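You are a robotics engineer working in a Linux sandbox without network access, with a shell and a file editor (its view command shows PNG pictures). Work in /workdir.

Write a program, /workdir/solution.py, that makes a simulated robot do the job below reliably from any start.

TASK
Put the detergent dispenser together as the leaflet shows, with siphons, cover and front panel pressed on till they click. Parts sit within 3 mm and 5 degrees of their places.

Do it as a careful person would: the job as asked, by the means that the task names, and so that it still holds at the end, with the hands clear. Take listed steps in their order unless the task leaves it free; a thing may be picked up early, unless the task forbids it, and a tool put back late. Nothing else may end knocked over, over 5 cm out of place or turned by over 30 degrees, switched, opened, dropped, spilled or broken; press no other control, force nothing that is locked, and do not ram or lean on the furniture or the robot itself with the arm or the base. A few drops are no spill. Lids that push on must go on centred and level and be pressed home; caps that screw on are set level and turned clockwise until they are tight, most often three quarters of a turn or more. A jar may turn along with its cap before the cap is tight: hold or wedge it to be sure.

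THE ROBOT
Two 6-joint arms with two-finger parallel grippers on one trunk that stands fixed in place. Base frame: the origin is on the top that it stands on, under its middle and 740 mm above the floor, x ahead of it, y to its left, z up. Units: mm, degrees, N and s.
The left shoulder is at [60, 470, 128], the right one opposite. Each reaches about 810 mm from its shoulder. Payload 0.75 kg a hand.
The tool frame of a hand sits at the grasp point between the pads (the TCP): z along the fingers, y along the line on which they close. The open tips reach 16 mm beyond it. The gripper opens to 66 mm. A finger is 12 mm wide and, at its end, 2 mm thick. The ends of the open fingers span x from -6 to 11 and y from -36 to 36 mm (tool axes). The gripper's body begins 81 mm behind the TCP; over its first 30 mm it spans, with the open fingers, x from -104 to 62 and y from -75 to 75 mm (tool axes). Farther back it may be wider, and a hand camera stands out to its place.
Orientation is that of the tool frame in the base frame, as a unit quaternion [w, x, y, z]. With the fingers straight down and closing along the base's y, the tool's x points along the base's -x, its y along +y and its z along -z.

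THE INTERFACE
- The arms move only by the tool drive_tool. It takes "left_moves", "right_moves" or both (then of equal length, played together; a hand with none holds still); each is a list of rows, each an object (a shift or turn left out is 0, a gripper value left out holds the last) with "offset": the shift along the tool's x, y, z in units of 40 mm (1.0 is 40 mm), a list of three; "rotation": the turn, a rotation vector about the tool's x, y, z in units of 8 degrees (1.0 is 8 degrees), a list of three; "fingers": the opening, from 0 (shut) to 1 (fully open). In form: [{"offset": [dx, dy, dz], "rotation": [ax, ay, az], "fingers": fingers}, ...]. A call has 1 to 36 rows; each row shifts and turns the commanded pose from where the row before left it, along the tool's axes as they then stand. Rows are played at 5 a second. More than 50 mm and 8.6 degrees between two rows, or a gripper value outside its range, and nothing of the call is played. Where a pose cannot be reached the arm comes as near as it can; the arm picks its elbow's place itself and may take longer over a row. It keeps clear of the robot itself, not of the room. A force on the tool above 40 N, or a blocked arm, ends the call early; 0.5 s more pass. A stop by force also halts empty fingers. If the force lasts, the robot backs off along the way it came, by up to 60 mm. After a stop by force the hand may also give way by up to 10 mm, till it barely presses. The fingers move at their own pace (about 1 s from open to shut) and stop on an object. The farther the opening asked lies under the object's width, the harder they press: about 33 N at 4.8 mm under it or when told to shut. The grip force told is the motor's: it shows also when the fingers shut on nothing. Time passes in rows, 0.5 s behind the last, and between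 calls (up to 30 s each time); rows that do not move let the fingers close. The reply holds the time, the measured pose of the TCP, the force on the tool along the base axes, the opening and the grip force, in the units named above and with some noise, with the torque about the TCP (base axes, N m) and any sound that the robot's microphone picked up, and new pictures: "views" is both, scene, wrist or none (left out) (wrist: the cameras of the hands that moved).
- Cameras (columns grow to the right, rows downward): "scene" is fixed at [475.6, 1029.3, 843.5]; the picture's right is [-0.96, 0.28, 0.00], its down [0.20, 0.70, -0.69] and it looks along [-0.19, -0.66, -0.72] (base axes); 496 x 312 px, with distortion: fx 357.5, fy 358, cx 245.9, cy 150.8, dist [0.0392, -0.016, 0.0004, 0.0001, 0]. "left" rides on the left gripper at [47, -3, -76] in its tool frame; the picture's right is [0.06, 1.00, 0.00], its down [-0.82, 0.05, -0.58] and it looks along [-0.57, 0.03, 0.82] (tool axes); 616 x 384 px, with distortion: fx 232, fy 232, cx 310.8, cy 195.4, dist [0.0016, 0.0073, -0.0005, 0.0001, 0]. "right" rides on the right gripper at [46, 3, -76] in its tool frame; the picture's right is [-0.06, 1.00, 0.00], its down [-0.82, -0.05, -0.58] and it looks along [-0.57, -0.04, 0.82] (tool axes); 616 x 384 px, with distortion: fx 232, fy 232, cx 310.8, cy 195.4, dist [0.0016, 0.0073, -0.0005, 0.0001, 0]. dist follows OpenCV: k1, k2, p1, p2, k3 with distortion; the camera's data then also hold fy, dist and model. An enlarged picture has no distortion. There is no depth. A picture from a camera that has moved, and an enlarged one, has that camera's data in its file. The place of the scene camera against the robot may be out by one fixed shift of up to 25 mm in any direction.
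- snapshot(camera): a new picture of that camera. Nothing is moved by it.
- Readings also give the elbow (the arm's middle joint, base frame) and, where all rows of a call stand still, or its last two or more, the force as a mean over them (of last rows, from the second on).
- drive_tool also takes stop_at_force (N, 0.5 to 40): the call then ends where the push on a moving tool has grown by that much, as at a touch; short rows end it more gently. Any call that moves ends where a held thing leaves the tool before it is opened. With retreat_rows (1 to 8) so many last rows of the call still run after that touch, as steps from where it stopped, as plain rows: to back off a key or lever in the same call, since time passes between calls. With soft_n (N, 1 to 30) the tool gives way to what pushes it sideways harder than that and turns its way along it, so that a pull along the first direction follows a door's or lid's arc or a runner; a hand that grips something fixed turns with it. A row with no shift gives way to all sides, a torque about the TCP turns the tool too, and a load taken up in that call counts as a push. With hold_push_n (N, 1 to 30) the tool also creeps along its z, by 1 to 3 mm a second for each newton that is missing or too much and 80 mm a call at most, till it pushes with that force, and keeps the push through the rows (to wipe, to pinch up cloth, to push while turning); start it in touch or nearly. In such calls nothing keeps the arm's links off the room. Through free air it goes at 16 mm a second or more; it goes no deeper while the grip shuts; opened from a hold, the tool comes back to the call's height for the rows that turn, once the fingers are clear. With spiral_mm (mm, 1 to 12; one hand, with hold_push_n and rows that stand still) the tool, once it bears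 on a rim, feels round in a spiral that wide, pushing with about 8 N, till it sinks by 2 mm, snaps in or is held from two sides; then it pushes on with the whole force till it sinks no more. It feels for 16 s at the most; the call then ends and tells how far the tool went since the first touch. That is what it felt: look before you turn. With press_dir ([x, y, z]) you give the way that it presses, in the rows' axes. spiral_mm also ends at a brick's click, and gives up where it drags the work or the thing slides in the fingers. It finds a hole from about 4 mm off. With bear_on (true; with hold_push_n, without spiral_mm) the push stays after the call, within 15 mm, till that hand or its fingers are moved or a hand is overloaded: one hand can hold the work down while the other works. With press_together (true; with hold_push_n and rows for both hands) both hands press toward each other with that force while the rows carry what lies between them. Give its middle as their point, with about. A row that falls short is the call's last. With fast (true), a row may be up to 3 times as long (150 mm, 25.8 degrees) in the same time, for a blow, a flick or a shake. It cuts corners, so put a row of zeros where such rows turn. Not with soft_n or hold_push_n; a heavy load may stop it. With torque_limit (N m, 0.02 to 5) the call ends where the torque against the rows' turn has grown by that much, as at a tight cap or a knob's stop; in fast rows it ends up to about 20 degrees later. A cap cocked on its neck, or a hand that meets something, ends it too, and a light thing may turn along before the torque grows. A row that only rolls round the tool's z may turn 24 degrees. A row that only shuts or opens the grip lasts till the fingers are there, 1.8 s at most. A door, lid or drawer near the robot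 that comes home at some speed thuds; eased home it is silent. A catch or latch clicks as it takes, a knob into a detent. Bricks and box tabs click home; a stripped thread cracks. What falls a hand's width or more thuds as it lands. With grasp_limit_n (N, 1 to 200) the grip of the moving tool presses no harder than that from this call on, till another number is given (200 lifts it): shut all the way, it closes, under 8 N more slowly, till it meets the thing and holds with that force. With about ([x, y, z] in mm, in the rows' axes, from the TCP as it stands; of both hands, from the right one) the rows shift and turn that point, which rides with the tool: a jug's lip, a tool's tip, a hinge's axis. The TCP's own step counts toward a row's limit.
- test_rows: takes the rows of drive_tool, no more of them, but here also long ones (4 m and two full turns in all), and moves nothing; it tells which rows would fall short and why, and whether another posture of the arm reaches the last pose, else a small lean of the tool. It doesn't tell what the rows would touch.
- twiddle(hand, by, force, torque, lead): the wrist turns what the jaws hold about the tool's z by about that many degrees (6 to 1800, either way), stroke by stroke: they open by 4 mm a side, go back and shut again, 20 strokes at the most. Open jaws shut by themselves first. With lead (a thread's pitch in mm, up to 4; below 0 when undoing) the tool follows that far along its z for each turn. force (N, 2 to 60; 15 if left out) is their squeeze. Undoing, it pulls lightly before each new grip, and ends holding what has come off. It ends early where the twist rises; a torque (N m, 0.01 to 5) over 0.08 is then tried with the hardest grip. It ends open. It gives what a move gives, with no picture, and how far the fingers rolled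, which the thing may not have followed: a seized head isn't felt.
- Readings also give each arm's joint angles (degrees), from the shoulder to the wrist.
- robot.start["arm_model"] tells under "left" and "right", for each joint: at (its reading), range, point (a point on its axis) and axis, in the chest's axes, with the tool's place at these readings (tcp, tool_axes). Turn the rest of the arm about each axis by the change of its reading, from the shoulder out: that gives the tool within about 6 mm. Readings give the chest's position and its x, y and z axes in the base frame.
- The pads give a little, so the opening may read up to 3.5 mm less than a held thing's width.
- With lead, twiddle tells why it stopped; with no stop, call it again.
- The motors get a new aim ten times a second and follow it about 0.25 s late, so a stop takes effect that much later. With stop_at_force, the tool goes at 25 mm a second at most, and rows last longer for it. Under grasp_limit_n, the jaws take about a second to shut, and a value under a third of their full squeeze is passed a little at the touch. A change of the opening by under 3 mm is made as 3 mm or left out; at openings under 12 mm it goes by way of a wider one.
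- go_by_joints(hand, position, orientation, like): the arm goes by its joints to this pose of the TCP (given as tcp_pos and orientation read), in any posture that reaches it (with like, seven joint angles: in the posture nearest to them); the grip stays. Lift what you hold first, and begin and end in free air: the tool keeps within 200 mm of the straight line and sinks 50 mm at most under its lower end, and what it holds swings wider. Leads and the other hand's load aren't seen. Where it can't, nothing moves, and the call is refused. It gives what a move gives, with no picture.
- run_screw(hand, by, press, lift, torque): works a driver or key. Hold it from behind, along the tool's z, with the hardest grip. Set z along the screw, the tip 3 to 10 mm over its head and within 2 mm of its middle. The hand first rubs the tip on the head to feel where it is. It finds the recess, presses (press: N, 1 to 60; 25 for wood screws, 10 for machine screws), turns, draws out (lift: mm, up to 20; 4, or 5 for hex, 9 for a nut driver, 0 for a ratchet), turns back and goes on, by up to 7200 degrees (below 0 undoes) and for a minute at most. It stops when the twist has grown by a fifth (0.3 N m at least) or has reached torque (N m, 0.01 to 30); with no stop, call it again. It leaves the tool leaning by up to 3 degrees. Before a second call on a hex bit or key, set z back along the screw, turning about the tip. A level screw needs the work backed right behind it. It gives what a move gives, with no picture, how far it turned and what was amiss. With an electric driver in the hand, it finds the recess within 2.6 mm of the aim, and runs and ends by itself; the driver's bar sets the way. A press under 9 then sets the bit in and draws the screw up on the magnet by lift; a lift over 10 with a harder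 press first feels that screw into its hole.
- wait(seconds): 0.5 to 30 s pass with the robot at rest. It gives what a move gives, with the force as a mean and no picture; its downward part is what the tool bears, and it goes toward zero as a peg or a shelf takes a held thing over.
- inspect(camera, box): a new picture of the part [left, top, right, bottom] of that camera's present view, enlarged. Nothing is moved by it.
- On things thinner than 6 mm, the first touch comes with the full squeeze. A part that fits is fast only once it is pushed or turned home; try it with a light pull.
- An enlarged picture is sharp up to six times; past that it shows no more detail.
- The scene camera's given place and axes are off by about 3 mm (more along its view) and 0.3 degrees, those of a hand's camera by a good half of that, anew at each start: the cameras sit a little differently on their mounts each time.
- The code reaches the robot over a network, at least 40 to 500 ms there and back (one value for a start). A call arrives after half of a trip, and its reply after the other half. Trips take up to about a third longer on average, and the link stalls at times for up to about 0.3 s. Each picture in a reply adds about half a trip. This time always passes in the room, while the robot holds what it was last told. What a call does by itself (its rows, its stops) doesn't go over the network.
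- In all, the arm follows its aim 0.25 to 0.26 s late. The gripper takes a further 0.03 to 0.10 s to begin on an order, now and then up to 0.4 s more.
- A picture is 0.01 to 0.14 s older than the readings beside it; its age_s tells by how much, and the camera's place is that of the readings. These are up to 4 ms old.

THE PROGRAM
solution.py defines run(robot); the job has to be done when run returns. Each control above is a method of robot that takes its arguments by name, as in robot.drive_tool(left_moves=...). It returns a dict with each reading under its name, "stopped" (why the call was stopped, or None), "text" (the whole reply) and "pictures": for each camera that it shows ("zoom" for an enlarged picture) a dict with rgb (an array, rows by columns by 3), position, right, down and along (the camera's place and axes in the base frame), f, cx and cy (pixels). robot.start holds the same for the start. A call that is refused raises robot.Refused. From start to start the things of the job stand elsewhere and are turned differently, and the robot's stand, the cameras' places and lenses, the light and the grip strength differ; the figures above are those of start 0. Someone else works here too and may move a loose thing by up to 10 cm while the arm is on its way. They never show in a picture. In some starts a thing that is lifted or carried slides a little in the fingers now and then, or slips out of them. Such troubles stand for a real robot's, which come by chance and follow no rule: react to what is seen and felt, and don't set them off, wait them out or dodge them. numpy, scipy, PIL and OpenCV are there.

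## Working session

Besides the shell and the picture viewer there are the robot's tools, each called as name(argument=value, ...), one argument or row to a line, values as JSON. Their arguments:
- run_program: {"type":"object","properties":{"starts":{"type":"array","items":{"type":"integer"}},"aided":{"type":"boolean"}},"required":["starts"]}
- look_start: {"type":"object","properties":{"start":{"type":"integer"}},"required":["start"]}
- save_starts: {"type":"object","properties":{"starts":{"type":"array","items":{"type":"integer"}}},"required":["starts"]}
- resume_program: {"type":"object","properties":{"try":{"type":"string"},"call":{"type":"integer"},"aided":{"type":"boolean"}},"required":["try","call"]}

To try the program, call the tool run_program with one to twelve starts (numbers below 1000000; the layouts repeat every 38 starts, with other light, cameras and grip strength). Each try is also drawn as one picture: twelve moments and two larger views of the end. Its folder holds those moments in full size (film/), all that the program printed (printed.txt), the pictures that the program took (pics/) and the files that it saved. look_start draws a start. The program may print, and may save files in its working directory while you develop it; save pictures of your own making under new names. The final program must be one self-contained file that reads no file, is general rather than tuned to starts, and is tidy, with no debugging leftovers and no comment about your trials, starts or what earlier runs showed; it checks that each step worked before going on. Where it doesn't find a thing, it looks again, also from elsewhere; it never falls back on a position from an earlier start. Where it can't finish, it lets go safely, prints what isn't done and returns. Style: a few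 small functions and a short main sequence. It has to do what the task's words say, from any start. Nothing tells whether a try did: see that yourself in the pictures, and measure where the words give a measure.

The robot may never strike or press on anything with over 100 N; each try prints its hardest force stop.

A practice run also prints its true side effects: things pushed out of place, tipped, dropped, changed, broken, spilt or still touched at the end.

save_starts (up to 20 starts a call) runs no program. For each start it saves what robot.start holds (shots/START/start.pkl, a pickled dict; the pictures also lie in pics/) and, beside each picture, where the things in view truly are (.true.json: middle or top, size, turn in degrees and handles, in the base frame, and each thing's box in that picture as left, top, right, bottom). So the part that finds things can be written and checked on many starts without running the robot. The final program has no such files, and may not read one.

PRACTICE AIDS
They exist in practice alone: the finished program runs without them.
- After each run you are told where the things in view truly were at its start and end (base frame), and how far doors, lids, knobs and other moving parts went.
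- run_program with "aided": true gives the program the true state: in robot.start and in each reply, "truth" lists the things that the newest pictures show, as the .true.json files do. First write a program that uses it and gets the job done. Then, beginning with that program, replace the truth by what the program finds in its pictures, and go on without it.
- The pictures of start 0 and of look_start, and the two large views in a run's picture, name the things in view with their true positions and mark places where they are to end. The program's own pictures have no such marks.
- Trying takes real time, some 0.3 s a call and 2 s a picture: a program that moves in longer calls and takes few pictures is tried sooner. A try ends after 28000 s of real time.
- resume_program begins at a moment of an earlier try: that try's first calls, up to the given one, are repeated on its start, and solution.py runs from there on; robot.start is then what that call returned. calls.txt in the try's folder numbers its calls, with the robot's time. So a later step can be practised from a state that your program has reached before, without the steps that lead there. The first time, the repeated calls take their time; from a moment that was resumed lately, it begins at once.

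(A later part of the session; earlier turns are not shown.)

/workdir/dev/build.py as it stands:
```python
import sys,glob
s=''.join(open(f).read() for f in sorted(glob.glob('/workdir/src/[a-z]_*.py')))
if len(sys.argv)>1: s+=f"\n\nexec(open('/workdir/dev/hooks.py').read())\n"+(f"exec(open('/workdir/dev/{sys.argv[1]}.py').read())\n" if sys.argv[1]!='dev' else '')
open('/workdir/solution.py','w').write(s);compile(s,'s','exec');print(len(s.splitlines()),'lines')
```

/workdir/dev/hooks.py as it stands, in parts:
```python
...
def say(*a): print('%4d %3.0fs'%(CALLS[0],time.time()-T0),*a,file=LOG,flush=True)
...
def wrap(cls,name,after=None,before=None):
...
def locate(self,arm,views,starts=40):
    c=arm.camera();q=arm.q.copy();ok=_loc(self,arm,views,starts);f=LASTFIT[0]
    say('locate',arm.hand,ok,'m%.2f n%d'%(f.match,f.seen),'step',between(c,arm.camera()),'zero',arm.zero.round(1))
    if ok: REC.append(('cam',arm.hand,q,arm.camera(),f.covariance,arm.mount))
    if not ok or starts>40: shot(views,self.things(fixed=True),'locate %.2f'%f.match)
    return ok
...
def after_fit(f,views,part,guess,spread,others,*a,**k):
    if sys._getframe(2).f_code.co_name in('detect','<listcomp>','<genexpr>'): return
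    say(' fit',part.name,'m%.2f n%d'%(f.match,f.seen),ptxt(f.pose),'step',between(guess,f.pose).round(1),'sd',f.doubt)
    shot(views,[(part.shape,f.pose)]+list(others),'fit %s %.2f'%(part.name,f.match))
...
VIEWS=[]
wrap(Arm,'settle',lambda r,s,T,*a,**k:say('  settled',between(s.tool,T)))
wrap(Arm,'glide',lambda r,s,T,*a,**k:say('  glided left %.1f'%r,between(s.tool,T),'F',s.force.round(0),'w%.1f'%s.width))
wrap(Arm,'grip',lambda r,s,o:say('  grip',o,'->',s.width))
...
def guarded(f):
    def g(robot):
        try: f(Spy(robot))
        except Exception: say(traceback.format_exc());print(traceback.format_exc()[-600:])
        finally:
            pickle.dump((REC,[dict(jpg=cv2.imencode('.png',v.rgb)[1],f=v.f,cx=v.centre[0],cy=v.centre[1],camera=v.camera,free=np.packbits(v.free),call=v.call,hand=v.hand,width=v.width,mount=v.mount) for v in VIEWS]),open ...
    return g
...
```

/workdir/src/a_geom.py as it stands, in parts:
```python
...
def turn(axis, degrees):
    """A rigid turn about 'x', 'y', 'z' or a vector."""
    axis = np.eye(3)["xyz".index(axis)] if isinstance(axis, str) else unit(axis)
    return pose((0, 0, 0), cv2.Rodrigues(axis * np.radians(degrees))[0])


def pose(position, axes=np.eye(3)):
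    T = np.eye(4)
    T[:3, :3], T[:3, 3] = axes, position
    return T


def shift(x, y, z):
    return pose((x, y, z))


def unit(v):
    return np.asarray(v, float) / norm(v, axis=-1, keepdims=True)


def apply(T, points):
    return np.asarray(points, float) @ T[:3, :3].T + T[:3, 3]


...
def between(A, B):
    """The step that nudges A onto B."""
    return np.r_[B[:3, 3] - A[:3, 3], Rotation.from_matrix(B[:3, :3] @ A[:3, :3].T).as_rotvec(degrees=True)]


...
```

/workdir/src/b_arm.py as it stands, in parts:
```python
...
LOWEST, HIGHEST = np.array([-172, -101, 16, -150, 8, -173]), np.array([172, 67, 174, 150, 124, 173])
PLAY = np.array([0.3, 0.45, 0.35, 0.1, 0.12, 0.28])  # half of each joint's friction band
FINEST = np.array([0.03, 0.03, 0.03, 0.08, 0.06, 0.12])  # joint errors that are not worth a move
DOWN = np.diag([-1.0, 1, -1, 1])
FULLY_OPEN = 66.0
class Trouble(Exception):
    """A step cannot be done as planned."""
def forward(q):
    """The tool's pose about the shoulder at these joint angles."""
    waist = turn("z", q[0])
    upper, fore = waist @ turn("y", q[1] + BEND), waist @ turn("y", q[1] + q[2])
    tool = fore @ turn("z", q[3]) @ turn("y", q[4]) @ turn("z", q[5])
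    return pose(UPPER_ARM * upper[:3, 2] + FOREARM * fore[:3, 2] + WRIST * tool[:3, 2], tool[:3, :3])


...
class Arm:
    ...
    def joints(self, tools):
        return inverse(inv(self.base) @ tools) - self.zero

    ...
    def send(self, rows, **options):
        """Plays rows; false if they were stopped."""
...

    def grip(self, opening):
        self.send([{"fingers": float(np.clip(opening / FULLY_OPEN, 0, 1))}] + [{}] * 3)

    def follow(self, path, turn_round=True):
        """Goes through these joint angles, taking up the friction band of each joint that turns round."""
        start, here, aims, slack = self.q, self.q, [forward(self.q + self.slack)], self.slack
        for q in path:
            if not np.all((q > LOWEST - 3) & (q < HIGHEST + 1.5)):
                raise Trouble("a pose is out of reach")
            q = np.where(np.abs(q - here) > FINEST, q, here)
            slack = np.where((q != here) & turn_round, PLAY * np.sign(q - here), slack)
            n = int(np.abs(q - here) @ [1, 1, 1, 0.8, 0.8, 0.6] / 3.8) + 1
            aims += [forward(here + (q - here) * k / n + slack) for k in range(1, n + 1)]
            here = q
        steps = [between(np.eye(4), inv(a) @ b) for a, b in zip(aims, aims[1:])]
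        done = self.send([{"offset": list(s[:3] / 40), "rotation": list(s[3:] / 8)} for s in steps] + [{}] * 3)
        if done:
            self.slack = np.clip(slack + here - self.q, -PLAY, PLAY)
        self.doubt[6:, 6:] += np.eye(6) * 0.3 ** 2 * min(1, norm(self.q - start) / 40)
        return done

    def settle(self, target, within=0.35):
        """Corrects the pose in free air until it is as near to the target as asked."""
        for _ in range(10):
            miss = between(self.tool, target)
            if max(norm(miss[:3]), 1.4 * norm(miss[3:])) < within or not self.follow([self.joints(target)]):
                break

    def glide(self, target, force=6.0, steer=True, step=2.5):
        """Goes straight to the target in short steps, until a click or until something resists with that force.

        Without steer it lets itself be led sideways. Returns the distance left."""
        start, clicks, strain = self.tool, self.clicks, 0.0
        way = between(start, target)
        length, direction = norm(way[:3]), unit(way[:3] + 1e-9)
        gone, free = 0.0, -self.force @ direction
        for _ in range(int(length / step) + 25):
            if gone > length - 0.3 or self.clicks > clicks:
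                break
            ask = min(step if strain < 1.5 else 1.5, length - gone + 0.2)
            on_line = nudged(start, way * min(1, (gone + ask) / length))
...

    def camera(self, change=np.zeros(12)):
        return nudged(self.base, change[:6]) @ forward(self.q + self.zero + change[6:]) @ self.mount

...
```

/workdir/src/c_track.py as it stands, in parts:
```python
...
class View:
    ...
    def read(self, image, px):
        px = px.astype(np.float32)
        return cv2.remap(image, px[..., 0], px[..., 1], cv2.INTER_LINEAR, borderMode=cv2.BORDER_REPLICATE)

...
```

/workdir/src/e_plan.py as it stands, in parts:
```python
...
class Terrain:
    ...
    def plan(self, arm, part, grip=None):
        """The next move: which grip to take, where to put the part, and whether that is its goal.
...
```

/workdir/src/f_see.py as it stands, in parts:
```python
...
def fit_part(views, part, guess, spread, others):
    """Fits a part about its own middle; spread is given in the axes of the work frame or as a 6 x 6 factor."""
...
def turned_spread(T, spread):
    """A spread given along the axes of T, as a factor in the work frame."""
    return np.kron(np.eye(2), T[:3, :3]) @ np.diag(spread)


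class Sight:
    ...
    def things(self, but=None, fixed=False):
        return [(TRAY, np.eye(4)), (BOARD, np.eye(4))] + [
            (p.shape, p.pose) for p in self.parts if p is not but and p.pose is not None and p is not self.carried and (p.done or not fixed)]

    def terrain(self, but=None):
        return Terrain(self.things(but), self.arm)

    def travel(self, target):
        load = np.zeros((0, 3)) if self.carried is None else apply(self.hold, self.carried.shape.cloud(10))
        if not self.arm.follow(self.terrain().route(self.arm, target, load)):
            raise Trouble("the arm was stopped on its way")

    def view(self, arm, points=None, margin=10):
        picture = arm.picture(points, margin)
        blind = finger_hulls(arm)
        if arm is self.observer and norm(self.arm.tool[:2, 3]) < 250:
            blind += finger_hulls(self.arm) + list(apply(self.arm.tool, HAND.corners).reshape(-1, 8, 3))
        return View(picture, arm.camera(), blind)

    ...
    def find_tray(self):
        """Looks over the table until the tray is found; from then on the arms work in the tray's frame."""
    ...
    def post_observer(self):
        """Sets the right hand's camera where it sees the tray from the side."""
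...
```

View /workdir/dev/m.png

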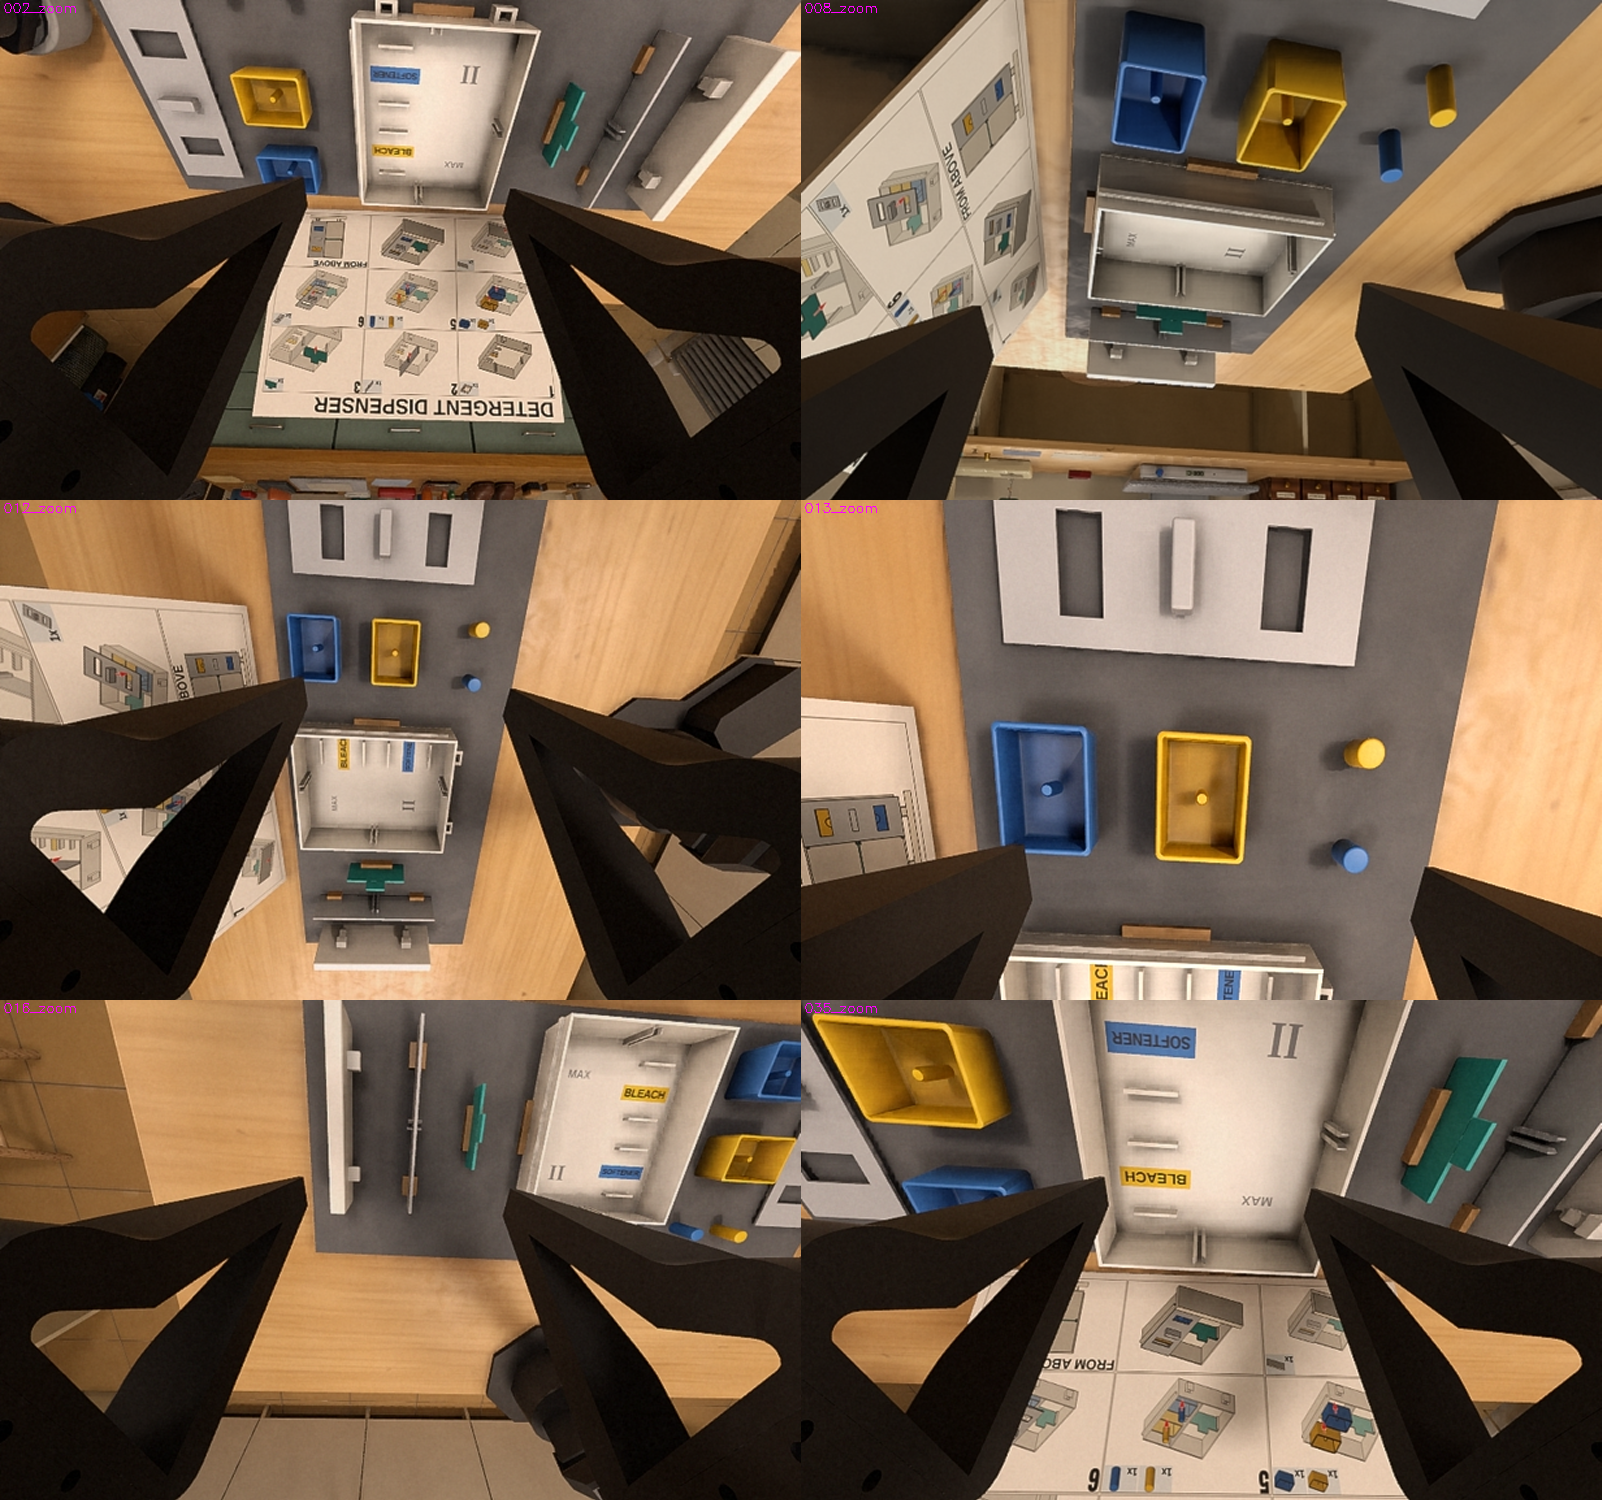

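```bash
cd /workdir && python3 - <<'E'
import re
s=open('src/b_arm.py').read()
a=s.index('    def grip(self, opening):');b=s.index('    def camera(self, change')
new='''    def grip(self, opening):
        self.send([{"fingers": float(np.clip(opening / FULLY_OPEN, 0, 1))}] + [{}] * 3)

    def follow(self, path, turn_round=True, still=2):
        """Goes through these joint angles, taking up the friction band of each joint that turns round."""
        start, here, aims, slack = self.q, self.q, [forward(self.q + self.slack)], self.slack
        for q in path:
            if not np.all((q > LOWEST - 3) & (q < HIGHEST + 1.5)):
                raise Trouble("a pose is out of reach")
            slack = np.where((np.abs(q - here) > FINEST) & turn_round, PLAY * np.sign(q - here), slack)
            n = int(np.abs(q - here) @ [1, 1, 1, 0.8, 0.8, 0.6] / 3.8) + 1
            aims += [forward(here + (q - here) * k / n + slack) for k in range(1, n + 1)]
            here = q
        steps = [between(np.eye(4), inv(a) @ b) for a, b in zip(aims, aims[1:])]
        self.slack = slack
        done = self.send([{"offset": list(s[:3] / 40), "rotation": list(s[3:] / 8)} for s in steps] + [{}] * still)
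        self.doubt[6:, 6:] += np.eye(6) * 0.3 ** 2 * min(1, norm(self.q - start) / 40)
        return done

    def settle(self, target, way, within=1.0, lever=40.0):
        """Comes to a pose in free air with every joint already turning as it will along the way from there.

        Friction scatters each arrival, so it is repeated until points at that lever are near enough."""
        goal = self.joints(target)
        run_up = 1.5 * PLAY * np.where(self.joints(shift(*way) @ target) - goal < -0.005, -1, 1)
        for gain in (1, 1, 0.7, 0.6, 0.6, 0.5, 0.5, 0.5, 0.5, 0.5):
            q = self.q + gain * (goal - self.q)
            self.follow([q - run_up * share for share in (1, 1, 0.6, 0.25, 0)], still=3)
            miss = between(self.tool, target)
            if norm(np.r_[miss[:3] - 0.7 * (miss[:3] @ way) * way, lever * np.radians(miss[3:])]) < within:
                break

    def glide(self, step, force=5.0, pace=4.0):
        """Shifts the tool straight by a step, until a click or until something resists with that force.

        Returns the distance that is left."""
        start, clicks, length, way = self.tool, self.clicks, norm(step), unit(step)
        asked, gone, free = 0.0, 0.0, -self.force @ way
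        while gone < length - 0.5 and asked < length + 30 and self.clicks == clicks:
            ask = min(pace if asked - gone < 2 else 2.0, length - gone)
            moved = self.follow([self.joints(shift(*way * ask * share) @ self.tool) for share in (0.5, 1)], turn_round=asked == 0)
            asked, gone, push = asked + ask, (self.tool - start)[:3, 3] @ way, -self.force @ way
            if not moved:
                return length - gone
            if push > 35 or (push - free > force and asked - gone > 1.5):
                break
        if asked - gone > 2.5:
            self.follow([self.joints(shift(*way * (gone - asked + 1.5)) @ self.tool)], turn_round=False)
        return length - gone

'''
s=s[:a]+new+s[b:]
s=s.replace("FINEST = np.array([0.03, 0.03, 0.03, 0.08, 0.06, 0.12])  # joint errors that are not worth a move","FINEST = 0.08  # joint moves below this don't overcome friction")
open('src/b_arm.py','w').write(s)
E
cat > src/g_do.py <<'E'


# ---------------------------------------------------------------- handling

LOOSE, FIRM = np.array([5, 5, 3, 3, 3, 4.0]), np.array([1.5, 1.5, 1.5, 1, 1, 1])


class Worker(Sight):
    """Moves the parts with the left hand while the right hand's camera watches."""

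    def measure(self, part, spread):
        """Looks at a part with both hand cameras and corrects where it is; false if it isn't there."""
        arm, carried = self.arm, part is self.carried
        corners = apply(arm.tool @ self.hold if carried else part.pose, part.shape.corners)
        at_tray, views = np.all(np.abs(corners.mean(0)[:2]) < 140), []
        for eye in (arm, self.observer)[:1 + int(at_tray)]:
            views.append(self.view(eye, np.vstack([corners, TRAY.corners]), 20))
            self.locate(eye, views[-1:])
            if not at_tray or np.ptp(corners, axis=0).max() < 80:
                views[-1] = self.view(eye, corners, 25)
        guess = arm.tool @ self.hold if carried else part.pose
        fit = fit_part(views, part, guess, turned_spread(arm.tool, spread) if carried else spread, self.things(but=part))
        if fit.score < 0.25:
            return False
        part.pose, self.hold = fit.pose, inv(arm.tool) @ fit.pose
        return True

    def pick(self, part, grip):
        arm, tool = self.arm, part.pose @ part.grips[grip]
        arm.grip(FULLY_OPEN)
        self.travel(tool @ shift(0, 0, -HOVER))
        if not self.measure(part, LOOSE):
            raise Trouble(f"the {part.name} is no longer there")
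        tool = part.pose @ part.grips[grip]
        arm.grip(part.openings[grip])
        arm.settle(tool @ shift(0, 0, -24), tool[:3, 2], 1.2)
        arm.glide((tool - arm.tool)[:3, 3] @ tool[:3, 2] * tool[:3, 2], pace=9)
        arm.grip(0)
        if not -4 < arm.width - part.widths[grip] < 2.5:
            raise Trouble(f"the fingers missed the {part.name}")
        self.carried, self.hold = part, inv(part.grips[grip])

    def let_go(self, opening):
        arm = self.arm
        self.carried.pose, self.carried = arm.tool @ self.hold, None
        arm.grip(opening)
        arm.follow([arm.joints(arm.tool @ shift(0, 0, -d)) for d in (4, 10, 20, 35, HOVER)])

    def insert(self, part, place):
        arm = self.arm
        hover = shift(*part.lead_in[0]) @ place
        self.travel(shift(0, 0, 6) @ hover @ inv(self.hold))
        self.measure(part, np.array([4, 1.5, 4, 1.5, 6, 1.5]))
        for attempt in range(4):
            for _ in range(3):
                arm.settle(hover @ inv(self.hold), -Z, 0.6, 60)
                hold = self.hold
                self.measure(part, FIRM)
                miss = between(part.pose, hover)
                if norm(np.r_[miss[:2], miss[3:]]) < 0.8:
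                    break
            left = arm.glide(np.array([0, 0, place[2, 3] - part.pose[2, 3] - 3]))
            self.measure(part, FIRM * 2)
            if left < 10:
                break
            arm.follow([arm.joints(shift(0, 0, h) @ arm.tool) for h in np.linspace(2, hover[2, 3] + 4 - part.pose[2, 3], 4)])
        if part.push:
            arm.glide(np.array([0, 0, -12.0]), 32, 2)
            self.measure(part, FIRM * 2)
E
python3 - <<'E'
s=open('/workdir/dev/hooks.py').read()
s=s.replace("wrap(Arm,'settle',lambda r,s,T,*a,**k:say('  settled',between(s.tool,T)))","wrap(Arm,'settle',lambda r,s,T,*a,**k:say('  settled',between(T,s.tool)))")
s=s.replace("wrap(Arm,'glide',lambda r,s,T,*a,**k:say('  glided left %.1f'%r,between(s.tool,T),'F',s.force.round(0),'w%.1f'%s.width))",
"""GL=[None,0]
def after_glide(r,s,step,*a,**k):
    tr=[m for m in REC[GL[1]:] if m[0]=='move'];w=unit(step)
    say('  glided',np.round(step,1),'left %.1f'%r,'moved',between(GL[0],s.tool).round(1),'w%.1f'%s.width,' '.join('%.1f:%.0f'%((m[6]-GL[0])[:3,3]@w,-m[5]@w) for m in tr))
wrap(Arm,'glide',after_glide,lambda s,*a,**k:GL.__setitem__(slice(0,2),[s.tool,len(REC)]))
def truthW(arm,name):
    t=TRUTH.get(name)
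    return None if t is None else (apply(pose((0,-25,0))@inv(pose(TRUTH['grey work board']['centre'][:2]+[0])@turn('z',TRUTH['grey work board']['yaw'])),t['centre']).round(1),t['yaw'],t['tilt'],t['foot_top_z'])""")
s=s.replace("    say('locate',arm.hand,ok,'m%.2f n%d'%(f.match,f.seen),'step',between(c,arm.camera()),'zero',arm.zero.round(1))","    say('locate',arm.hand[0],ok*'' or ('' if ok else 'FAILED'),'m%.2f n%d'%(f.match,f.seen),between(c,arm.camera()).round(1))")
s=s.replace("'step',between(guess,f.pose).round(1),'sd',f.doubt)","'step',between(guess,f.pose).round(1),'sd %.2f %.2f'%(f.doubt[:3].max(),f.doubt[3:].max()))")
open('/workdir/dev/hooks.py','w').write(s)
E
cat > dev/e2.py <<'E'
def nominal(s):
    P={p.name:p for p in s.parts}
    for p in s.parts:
        if p.holder is not None: p.pose=p.holder
    P['bleach insert'].pose=shift(180,-20,DECK);P['softener insert'].pose=shift(180,70,DECK)
    P['bleach siphon'].pose=shift(210,-115,DECK);P['softener siphon'].pose=shift(151,-115,DECK)
    P['cover'].pose=shift(296,-5,DECK);P['front panel'].pose=shift(-296.5,-5,DECK)@turn('z',-90)
def run(robot):
    s=Worker(robot);s.find_tray();s.post_observer();nominal(s)
    for p in s.parts:
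        try:
            grip,place,final=s.terrain(p).plan(s.arm,p)
            s.pick(p,grip);s.insert(p,place);s.let_go(p.openings[grip]);s.arm.grip(66)
            s.measure(p,FIRM*2);p.done=norm(p.miss(p.pose)[:2])<4
            say('RESULT',p.name,p.miss(p.pose),s.arm.clicks,[(n,truthW(s.arm,n)) for n in TRUTH if n.split()[-1]==p.name.split()[-1]])
        except Trouble: 
            if s.carried: break
            s.arm.grip(40);s.arm.follow([s.arm.joints(shift(0,0,50)@s.arm.tool)])
run=guarded(run)
E
python3 dev/build.py e2
```

```text
905 lines
```

run_program(
  starts=[28],
  aided=true,
)

```text
start 28: the program ran to its end; ended at 1042 s after 573 calls; force stops 1, the hardest at 44 N; side effects: none; picture: runs/014_start28/film.png
truly, at the start (base frame, mm): long divider middle [516.0, 382.0, 35.0], turned -45.0 degrees; liquid baffle middle [467.0, 332.0, 38.0], turned -45.0 degrees; softener insert middle [283.0, 42.0, 31.0], turned -135.0 degrees; bleach insert middle [219.0, 106.0, 31.0], turned -135.0 degrees; softener siphon middle [173.0, 194.0, 29.0], turned -135.0 degrees; bleach siphon middle [131.0, 152.0, 29.0], turned -135.0 degrees; insert cover middle [148.0, 14.0, 24.0], turned -135.0 degrees; front panel middle [568.0, 434.0, 47.0], turned 135.0 degrees; detergent dispenser middle [356.0, 224.0, 37.0], turned -135.0 degrees; grey work board middle [343.0, 237.0, 12.0], turned -135.0 degrees; dispenser leaflet middle [530.0, 38.0, 133.0], turned -134.0 degrees
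truly, at the end (base frame, mm): long divider middle [357.0, 213.0, 39.0], turned -45.0 degrees; liquid baffle middle [390.0, 245.0, 42.0], turned 45.0 degrees; softener insert middle [294.0, 215.0, 49.0], turned -131.0 degrees; bleach insert middle [362.0, 157.0, 35.0], turned -134.0 degrees; softener siphon middle [174.0, 194.0, 29.0], turned -135.0 degrees; bleach siphon middle [362.0, 157.0, 37.0], turned -37.0 degrees; insert cover middle [149.0, 14.0, 24.0], turned -135.0 degrees; front panel middle [281.0, 300.0, 48.0], turned -135.0 degrees; grey work board middle [344.0, 237.0, 12.0], turned -135.0 degrees; detergent dispenser middle [358.0, 223.0, 37.0], turned -135.0 degrees; dispenser leaflet middle [530.0, 38.0, 133.0], turned -134.0 degrees; yellow t-shirt middle [-162.0, -115.0, 26.0], its own corners (two of the hem, then the upper outer ends) [[-155.0, -133.0, 1.0], [-138.0, -68.0, 1.0], [-127.0, -27.0, 5.0], [-166.0, -214.0, 1.0]], the middle of its top edge [-81.0, -34.0, 1.0], 24% lying open
```

```bash
cd /workdir && grep -v locate runs/014_start28/log.txt | cut -c1-260 | head -120
```

```text
   6  20s PLAN long divider grip 21 [-225.5  -23.    58.4] [-90.   0. 180.] to [ 8.   0.  15.4] [90.  0.  0.] True q [-9. 24. 90.  0. 66. 36.] [-41.  10. 110.   0.  59.   4.]
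   7  22s   grip 66.0 -> 66.0
  10  31s  fit long divider m0.70 n309 [-225.4   -5.4   11.5] [90.  -0.2 -0.1] step [ 0.1 -0.4  0.1  0.2 -0.1 -0. ] sd 1.24 0.62
  11  33s   grip 17.0 -> 17.2
  14  39s   settled [ 0.73  0.65  0.59  0.16 -0.2   0.04]
  17  42s   glided [  0.    0.1 -24.6] left 0.5 moved [ -2.    1.7 -24.1  -0.1   0.1  -0.1] w17.2 9.3:3 18.8:3 24.1:4
  18  45s   grip 0 -> 1.8
  22  58s  fit long divider m0.55 n756 [ 1.7 -7.9 70.7] [90.4  0.3  1.9] step [-1.6 -0.9 -0.8 -0.2  0.4  0.1] sd 0.10 0.16
  26  69s   settled [ 0.3   0.34  0.42  0.13 -0.04 -0.12]
  28  72s  fit long divider m0.61 n764 [ 8.6  0.  67.6] [89.9 -0.2 -0.1] step [-0.1  0.1 -0.1 -0.  -0.   0. ] sd 0.10 0.16
  43 109s   glided [  0.    0.  -55.2] left 2.7 moved [ -1.    1.3 -52.4  -0.   -0.    0.1] w1.8 3.2:3 6.6:4 10.8:4 15.3:4 19.8:3 23.4:4 26.6:3 30.2:4 34.8:4 38.8:3 42.9:4 47.7:4 51.3:4 52.4:8 52.4:7
  45 112s  fit long divider m0.74 n477 [ 7.2  0.4 15.2] [89.9  0.   0.4] step [-0.4 -0.3  0.1 -0.1  0.5 -0.1] sd 0.24 0.61
  46 117s   grip 17.0 -> 16.8
  48 121s   grip 66 -> 66.0
  50 123s  fit long divider m0.77 n693 [ 7.9  0.4 15.2] [89.9 -0.   0.1] step [ 0.7 -0.1  0.   0.  -0.3 -0. ] sd 0.15 0.39
  50 123s RESULT long divider [-0.13  0.37 -0.23  0.03  0.11 -0.08] 0 [('long divider', (array([ 8.5,  0.5, 39. ]), -45.0, 0, [15.0, 63.0]))]
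  50 123s PLAN liquid baffle grip 0 [-155.5   -5.    64.4] [ -90.    0. -180.] to [-38.    0.   15.4] [180.   0.   0.] True q [-19.  19.  95.   0.  65.  26.] [-34.  13. 104.   0.  62. -79.]
  51 125s   grip 66.0 -> 66.0
  54 131s  fit liquid baffle m0.72 n234 [-155.4   -5.2   12.6] [90.  -0.1  0.4] step [ 0.1 -0.2  1.2  0.1  0.4  0. ] sd 0.86 0.48
  55 132s   grip 17.0 -> 16.5
  59 141s   settled [-0.57  0.43  0.8  -0.16 -0.08  0.22]
  63 146s   glided [ -0.2   0.1 -24.8] left -0.5 moved [ -1.2   0.2 -25.3   0.1   0.1  -0.1] w16.5 8.4:4 17.3:4 24.0:4 25.3:4
  64 149s   grip 0 -> 2.2
  68 165s  fit liquid baffle m0.57 n190 [-41.9  -2.8  74.1] [179.7  -1.    0.8] step [-0.7 -1.8  1.5 -0.9  0.3  0.3] sd 0.53 0.68
  73 183s   settled [ 0.07  0.02  0.71  0.13  0.14 -0.13]
  75 186s  fit liquid baffle m0.58 n193 [-38.5   0.1  67.7] [180.    0.   -0.2] step [-0.1  0.1 -0.1  0.1 -0.  -0. ] sd 0.48 0.55
  91 240s   glided [  0.    0.  -55.3] left 3.7 moved [  0.5   0.8 -51.6   0.4  -0.    0.1] w2.1 2.0:4 5.9:6 8.1:4 12.5:4 17.3:4 21.9:5 24.6:4 28.9:5 33.1:4 36.4:4 42.1:5 45.0:4 48.8:4 51.6:8 51.6:12 51.6:7
  93 243s  fit liquid baffle m0.62 n87 [-38.5   0.7  16. ] [-179.7    0.9   -0.5] step [-0.3 -0.2 -0.3 -0.1 -0.9  0.2] sd 1.56 0.85
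  94 247s   grip 17.0 -> 17.2
  96 251s   grip 66 -> 66.0
  98 253s  fit liquid baffle m0.62 n268 [-38.    0.8  15.5] [-179.8    0.2   -0.9] step [ 0.5  0.2 -0.5  0.3  0.8 -0.1] sd 0.47 0.71
  98 253s RESULT liquid baffle [ 0.02  0.85  0.06  0.89 -0.18  0.19] 0 [('liquid baffle', (array([-38.9,   1.2,  42. ]), 45.0, 1, [15.0, 69.0]))]
  98 253s PLAN bleach insert grip 0 [180.  -20.   51.4] [180.   0. 180.] to [46.  45.  15.4] [0. 0. 0.] True q [-66.  15. 105.  -0.  59.  69.] [-47.  21.  95.  -0.  64.  89.]
  99 255s   grip 66.0 -> 66.0
 102 264s  fit bleach insert m0.61 n386 [184.4 -19.6  11.2] [-0.4 -1.5 -0.1] step [ 4.4  0.4 -0.2 -0.1 -1.5 -0.4] sd 0.15 0.57
 103 265s   grip 66.0 -> 66.0
 105 270s   settled [ 0.4   0.12 -1.33 -0.06 -0.14 -0.08]
 109 275s   glided [  0.6  -0.  -22.6] left -0.7 moved [ -1.3  -1.  -23.4  -0.1  -0.    0.1] w66.0 8.5:4 18.4:3 22.1:4 23.3:3
 110 278s   grip 0 -> 50.1
 115 292s  fit bleach insert m0.48 n704 [48.1 43.7 77.1] [ 0.9 -0.2 -0.4] step [ 2.7  1.   1.9 -0.8  0.1  0.5] sd 0.06 0.19
 125 320s   settled [-0.31 -0.73 -1.19 -0.33 -0.06  0.04]
 129 325s  fit bleach insert m0.49 n712 [44.8 43.2 65.7] [ 0.1  0.2 -0. ] step [-0.1  0.2  0.2  0.2  0.1  0.1] sd 0.06 0.19
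 131 331s   settled [-0.07  0.24  1.32 -0.04 -0.08 -0.07]
 135 335s  fit bleach insert m0.49 n706 [45.5 43.6 68.2] [-0.2 -0.1 -0.1] step [ 0.  -0.1 -0.2 -0.1 -0.1 -0.1] sd 0.06 0.19
 137 341s   settled [ 0.04 -0.09 -0.54  0.34 -0.15  0.18]
 141 346s  fit bleach insert m0.48 n707 [45.8 43.7 66.9] [ 0.  -0.2  0.2] step [-0.  -0.1 -0.  -0.1  0.  -0.1] sd 0.06 0.19
 158 379s   glided [  0.    0.  -54.5] left 3.8 moved [ -0.8   3.4 -50.8   0.3  -0.2   0.2] w50.1 2.7:4 6.2:3 10.0:4 12.9:3 16.5:3 19.4:4 22.3:3 26.0:3 28.4:3 32.7:3 36.3:4 40.4:4 44.5:3 47.8:3 50.6:4 50.7:8 50.8:4
 162 385s  fit bleach insert m0.57 n277 [43.7 46.3 16.4] [-0.   1.3  1.4] step [-1.   0.4  0.5  0.7  1.4 -0.3] sd 0.09 0.36
 163 388s   grip 66.0 -> 66.0
 165 391s   grip 66 -> 66.0
 169 395s  fit bleach insert m0.72 n514 [44.2 45.6 15.6] [-0.1  0.7 -0.3] step [ 0.5 -0.7 -0.8 -1.7 -0.6 -0. ] sd 0.09 0.32
 169 395s RESULT bleach insert [-1.79  0.58  0.19 -0.3   0.73 -0.12] 0 [('softener insert', (array([180.3,  70.5,  31. ]), -135.0, 0, [11.0, 51.0])), ('bleach insert', (array([43.1, 46.4, 35. ]), -135.0, 0, [15.0, 55.0]))]
 169 395s PLAN softener insert grip 0 [180.   70.   51.4] [180.   0. 180.] to [ 46.  -45.   15.4] [0. 0. 0.] True q [-62.  30.  81.   0.  69.  73.] [-47.   7. 116.   0.  57.  89.]
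 170 396s   grip 66.0 -> 66.0
 173 401s  fit softener insert m0.62 n385 [182.   70.4  11.6] [-0.3 -1.3  0.2] step [ 2.   0.4  0.2  0.2 -1.3 -0.3] sd 0.15 0.59
 174 402s   grip 66.0 -> 66.0
 179 411s   settled [-0.24  0.52  2.42  0.13 -0.12 -0.16]
 182 414s   glided [  0.6   0.1 -26.4] left -0.0 moved [  0.1   1.5 -26.4   0.    0.    0.1] w66.0 10.9:3 18.6:3 26.4:4
 183 416s   grip 0 -> 50.2
 188 428s  fit softener insert m0.41 n727 [ 49.9 -47.2  75.6] [-0.6 -0.  -1.3] step [ 1.5  0.6  1.6 -1.3  0.4 -0.5] sd 0.06 0.21
 194 444s   settled [ 0.26 -0.12  0.9  -0.11  0.05  0.06]
 198 448s  fit softener insert m0.44 n724 [ 45.9 -46.3  67.8] [ 0.8 -0.1  0.7] step [ 0.   0.3 -0.3  0.8 -0.2  0.7] sd 0.06 0.20
 201 455s   settled [ 0.38 -0.13  0.33 -0.06  0.1  -0.09]
 205 459s  fit softener insert m0.45 n726 [ 46.  -46.6  67.7] [-0.2  0.1 -0.1] step [-0.   0.   0.  -0.  -0.  -0.2] sd 0.06 0.20
 215 485s   settled [-0.95  0.46 -0.56 -0.07  0.03 -0.12]
 219 489s  fit softener insert m0.47 n731 [ 43.4 -45.6  66.7] [-0.3  1.2  0.2] step [-0.8  0.2  0.4  0.2  1.  -0.2] sd 0.06 0.21
 222 496s   glided [  0.    0.  -54.3] left 50.1 moved [ 0.5  2.5 -4.2  0.3 -0.1  0. ] w50.2 3.2:4 4.2:11 4.2:7
 226 502s  fit softener insert m0.48 n733 [ 43.7 -44.8  62.2] [-0.5  0.9 -1. ] step [ 0.3 -0.8 -0.1 -1.6 -0.2 -0.2] sd 0.06 0.20
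 235 526s   settled [ 0.15 -0.13 -0.45  0.07  0.    0.  ]
 239 530s  fit softener insert m0.46 n729 [ 45.3 -46.3  66. ] [0.5 0.3 0.9] step [-0.1  0.2 -0.5  0.8  0.2  0.5] sd 0.06 0.20
 249 557s   settled [ 0.26 -0.63 -0.12  0.28 -0.06 -0.14]
 253 561s  fit softener insert m0.44 n727 [ 45.8 -46.7  67.3] [-0.2  0.   0.4] step [-0.   0.1  0.1  0.1  0.  -0.1] sd 0.06 0.20
 257 572s   settled [ 0.06 -0.    0.01  0.05  0.18  0.06]
 261 576s  fit softener insert m0.45 n729 [ 45.  -46.3  66.7] [ 0.   0.2 -0.2] step [-0.  -0.1  0.  -0.2  0.  -0.1] sd 0.06 0.20
 264 584s   glided [  0.    0.  -54.3] left 49.7 moved [-0.9  2.9 -4.6  0.3 -0.1 -0. ] w50.2 4.3:4 4.6:11 4.6:8
 268 590s  fit softener insert m0.48 n734 [ 43.3 -44.7  62.4] [-0.4  0.7 -0.5] step [-0.3 -0.2  0.2 -0.7  0.5 -0.4] sd 0.06 0.20
 271 599s   settled [-0.04 -0.24  0.97  0.33  0.12  0.  ]
 275 603s  fit softener insert m0.45 n730 [ 45.2 -46.3  67.8] [0.4 0.3 0.9] step [-0.1  0.2 -0.2  0.6  0.2  0.4] sd 0.06 0.20
 284 627s   settled [-0.01  0.18  0.48 -0.19 -0.02 -0.  ]
 288 631s  fit softener insert m0.45 n732 [ 45.2 -46.3  67.5] [-0.5  0.1 -0.3] step [-0.   0.   0.  -0.2  0.  -0.4] sd 0.06 0.20
 292 641s   settled [-0.42 -0.01  0.64  0.   -0.03 -0.02]
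 296 645s  fit softener insert m0.45 n730 [ 44.9 -46.1  67.7] [ 0.4 -0.   0.2] step [ 0.  -0.  -0.   0.1 -0.   0.4] sd 0.06 0.20
 299 652s   glided [  0.    0.  -55.3] left 45.5 moved [-0.1  2.8 -9.8  0.  -0.  -0.1] w50.2 4.4:4 9.4:4 9.8:9
 303 658s  fit softener insert m0.47 n617 [ 43.8 -44.8  57.6] [-0.2  0.4 -0. ] step [-0.3 -0.1  0.  -0.5  0.4 -0.6] sd 0.07 0.21
 314 686s   settled [-0.02  0.13  0.66  0.17  0.07 -0.09]
 318 690s  fit softener insert m0.45 n729 [ 45.6 -46.2  67.9] [ 0.1 -0.2  0.4] step [ 0.3  0.2 -0.   0.3 -0.3  0.3] sd 0.06 0.20
 319 693s   settled [ 0.    0.59 -0.17  0.01 -0.07 -0.  ]
 323 697s  fit softener insert m0.46 n734 [ 45.2 -45.6  66.9] [ 0.  -0.   0.4] step [-0.   0.1 -0.   0.2  0.   0.1] sd 0.06 0.20
 326 704s   settled [ 0.01 -0.09  1.47 -0.1  -0.    0.05]
 330 708s  fit softener insert m0.44 n723 [ 45.6 -46.7  69.1] [ 0.2  0.  -0.5] step [ 0.  -0.3  0.2 -0.4 -0.1  0.2] sd 0.06 0.21
 343 742s   glided [  0.    0.  -56.7] left 12.6 moved [ -0.9   4.5 -44.1   0.5  -0.3   0. ] w50.2 3.7:3 7.8:4 12.0:4 15.9:4 19.3:3 25.1:3 27.7:4 30.8:4 35.9:4 39.9:3 42.9:4 44.0:12 44.1:6
 347 748s  fit softener insert m0.58 n393 [ 43.3 -42.3  25.3] [0.1 1.  1.1] step [-1.   0.5  0.2  1.   1.1 -0. ] sd 0.07 0.29
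 349 755s   grip 66.0 -> 66.0
 351 758s   grip 66 -> 66.0
 355 762s  fit softener insert m0.24 n915 [ 38.3 -42.5  63.7] [ 0.2 -1.2 -0.1] step [-4.   0.9 -3.2 -0.7 -2.4  0.3] sd 0.09 0.29
 355 762s RESULT softener insert [-3.7   1.59 51.5   0.63  1.19 -0.07] 0 [('softener insert', (array([ 50.9, -44.8,  49. ]), -131.0, 88, [14.0, 85.0])), ('bleach insert', (array([43.1, 46.4, 35. ]), -135.0, 0, [15.0, 55.0]))]
 355 762s PLAN bleach siphon grip 20 [ 210.  -115.    49.4] [-150.    0.  180.] to [46.  45.  19.4] [90.  0.  0.] True q [-77.   4. 121.   0.  54.  28.] [-46.  21.  94.   0.  64. -31.]
 356 764s   grip 66.0 -> 66.0
 359 770s  fit bleach siphon m0.76 n92 [ 212.2 -115.4   17.6] [-0.  -0.5  0.7] step [ 2.2 -0.4  6.2  0.7 -0.5  0. ] sd 0.70 4.00
 360 772s   grip 28 -> 27.9
 361 774s   settled [ 0.66  0.61  0.12  0.24 -0.27 -0.01]
 364 778s   glided [  0.2   0.3 -24.1] left -0.7 moved [ -0.    0.1 -24.8  -0.1   0.   -0.2] w27.9 8.6:4 17.5:3 24.8:3
 365 781s   grip 0 -> 14.7
 371 799s  fit bleach siphon m0.54 n81 [44.7 45.7 51.9] [90.6  0.9 -2. ] step [-0.5  0.4  0.1 -0.3 -1.7  0. ] sd 0.22 1.50
 377 816s   settled [-0.09 -0.06  0.39  0.09  0.08  0.1 ]
 381 821s  fit bleach siphon m0.58 n82 [45.8 44.5 51.2] [90.1 -0.4 -0.2] step [-0.1  0.  -0.1  0.5 -0.3 -0. ] sd 0.21 1.00
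 392 851s   glided [  0.    0.  -34.8] left 4.6 moved [ -0.7   2.6 -30.1   0.2   0.    0.4] w14.7 3.8:3 6.9:3 10.5:4 15.1:4 18.6:3 22.3:4 26.3:4 30.0:5 30.1:7 30.2:10 30.1:6
 396 857s  fit bleach siphon m0.61 n38 [44.6 47.  21. ] [90.4 -0.8 -0.1] step [-0.1  0.   0.   0.1  0.1  0. ] sd 1.57 2.00
 405 885s TEXT heard: snap
 416 918s   glided [  0.   0. -12.] left 0.0 moved [ -1.4   1.7 -11.6   0.6  -0.2   0.3] w13.9 -0.1:6 0.0:9 0.2:12 0.3:14 0.4:17 0.5:20 0.6:22 1.0:23 1.7:26 2.2:28 4.0:26 4.4:26 4.8:27 6.0:29 7.4:31 7.7:32 8.8:32 10.3:34 12.0:34 11.6:6
 420 923s  fit bleach siphon m0.61 n18 [41.4 50.4 12.7] [90.9 -0.4 -0.7] step [-2.1  2.5  3.2 -0.5 -0.2 -0. ] sd 2.01 2.00
 421 928s   grip 28 -> 26.9
 423 932s   grip 66 -> 65.9
 427 935s  fit bleach siphon m0.32 n94 [42.6 47.2 10.5] [90.9  0.3  0. ] step [ 1.2 -3.2 -2.2 -0.7  0.8 -0. ] sd 0.31 2.00
 427 935s RESULT bleach siphon [-4.62  5.42 -6.67  0.38 -0.74  0.94] 0 [('softener siphon', (array([ 149.9, -114.1,   29. ]), -135.0, 0, [11.0, 46.0])), ('bleach siphon', (array([43.1, 45. , 37. ]), -37.0, 0, [19.0, 54.0]))]
 427 937s TROUBLE the softener siphon lies where it can't be gripped
 428 939s   grip 40 -> 39.9
 429 941s TROUBLE the cover lies where it can't be gripped
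 430 942s   grip 40 -> 39.9
 431 943s PLAN front panel grip 0 [-304.3   -5.    80.4] [ 90.   0. 180.] to [   0.  -113.    11.4] [0. 0. 0.] True q [  -4.   35.   67.    0.   78. -138.] [-37.  -9. 130.  -0.  59.  98.]
```

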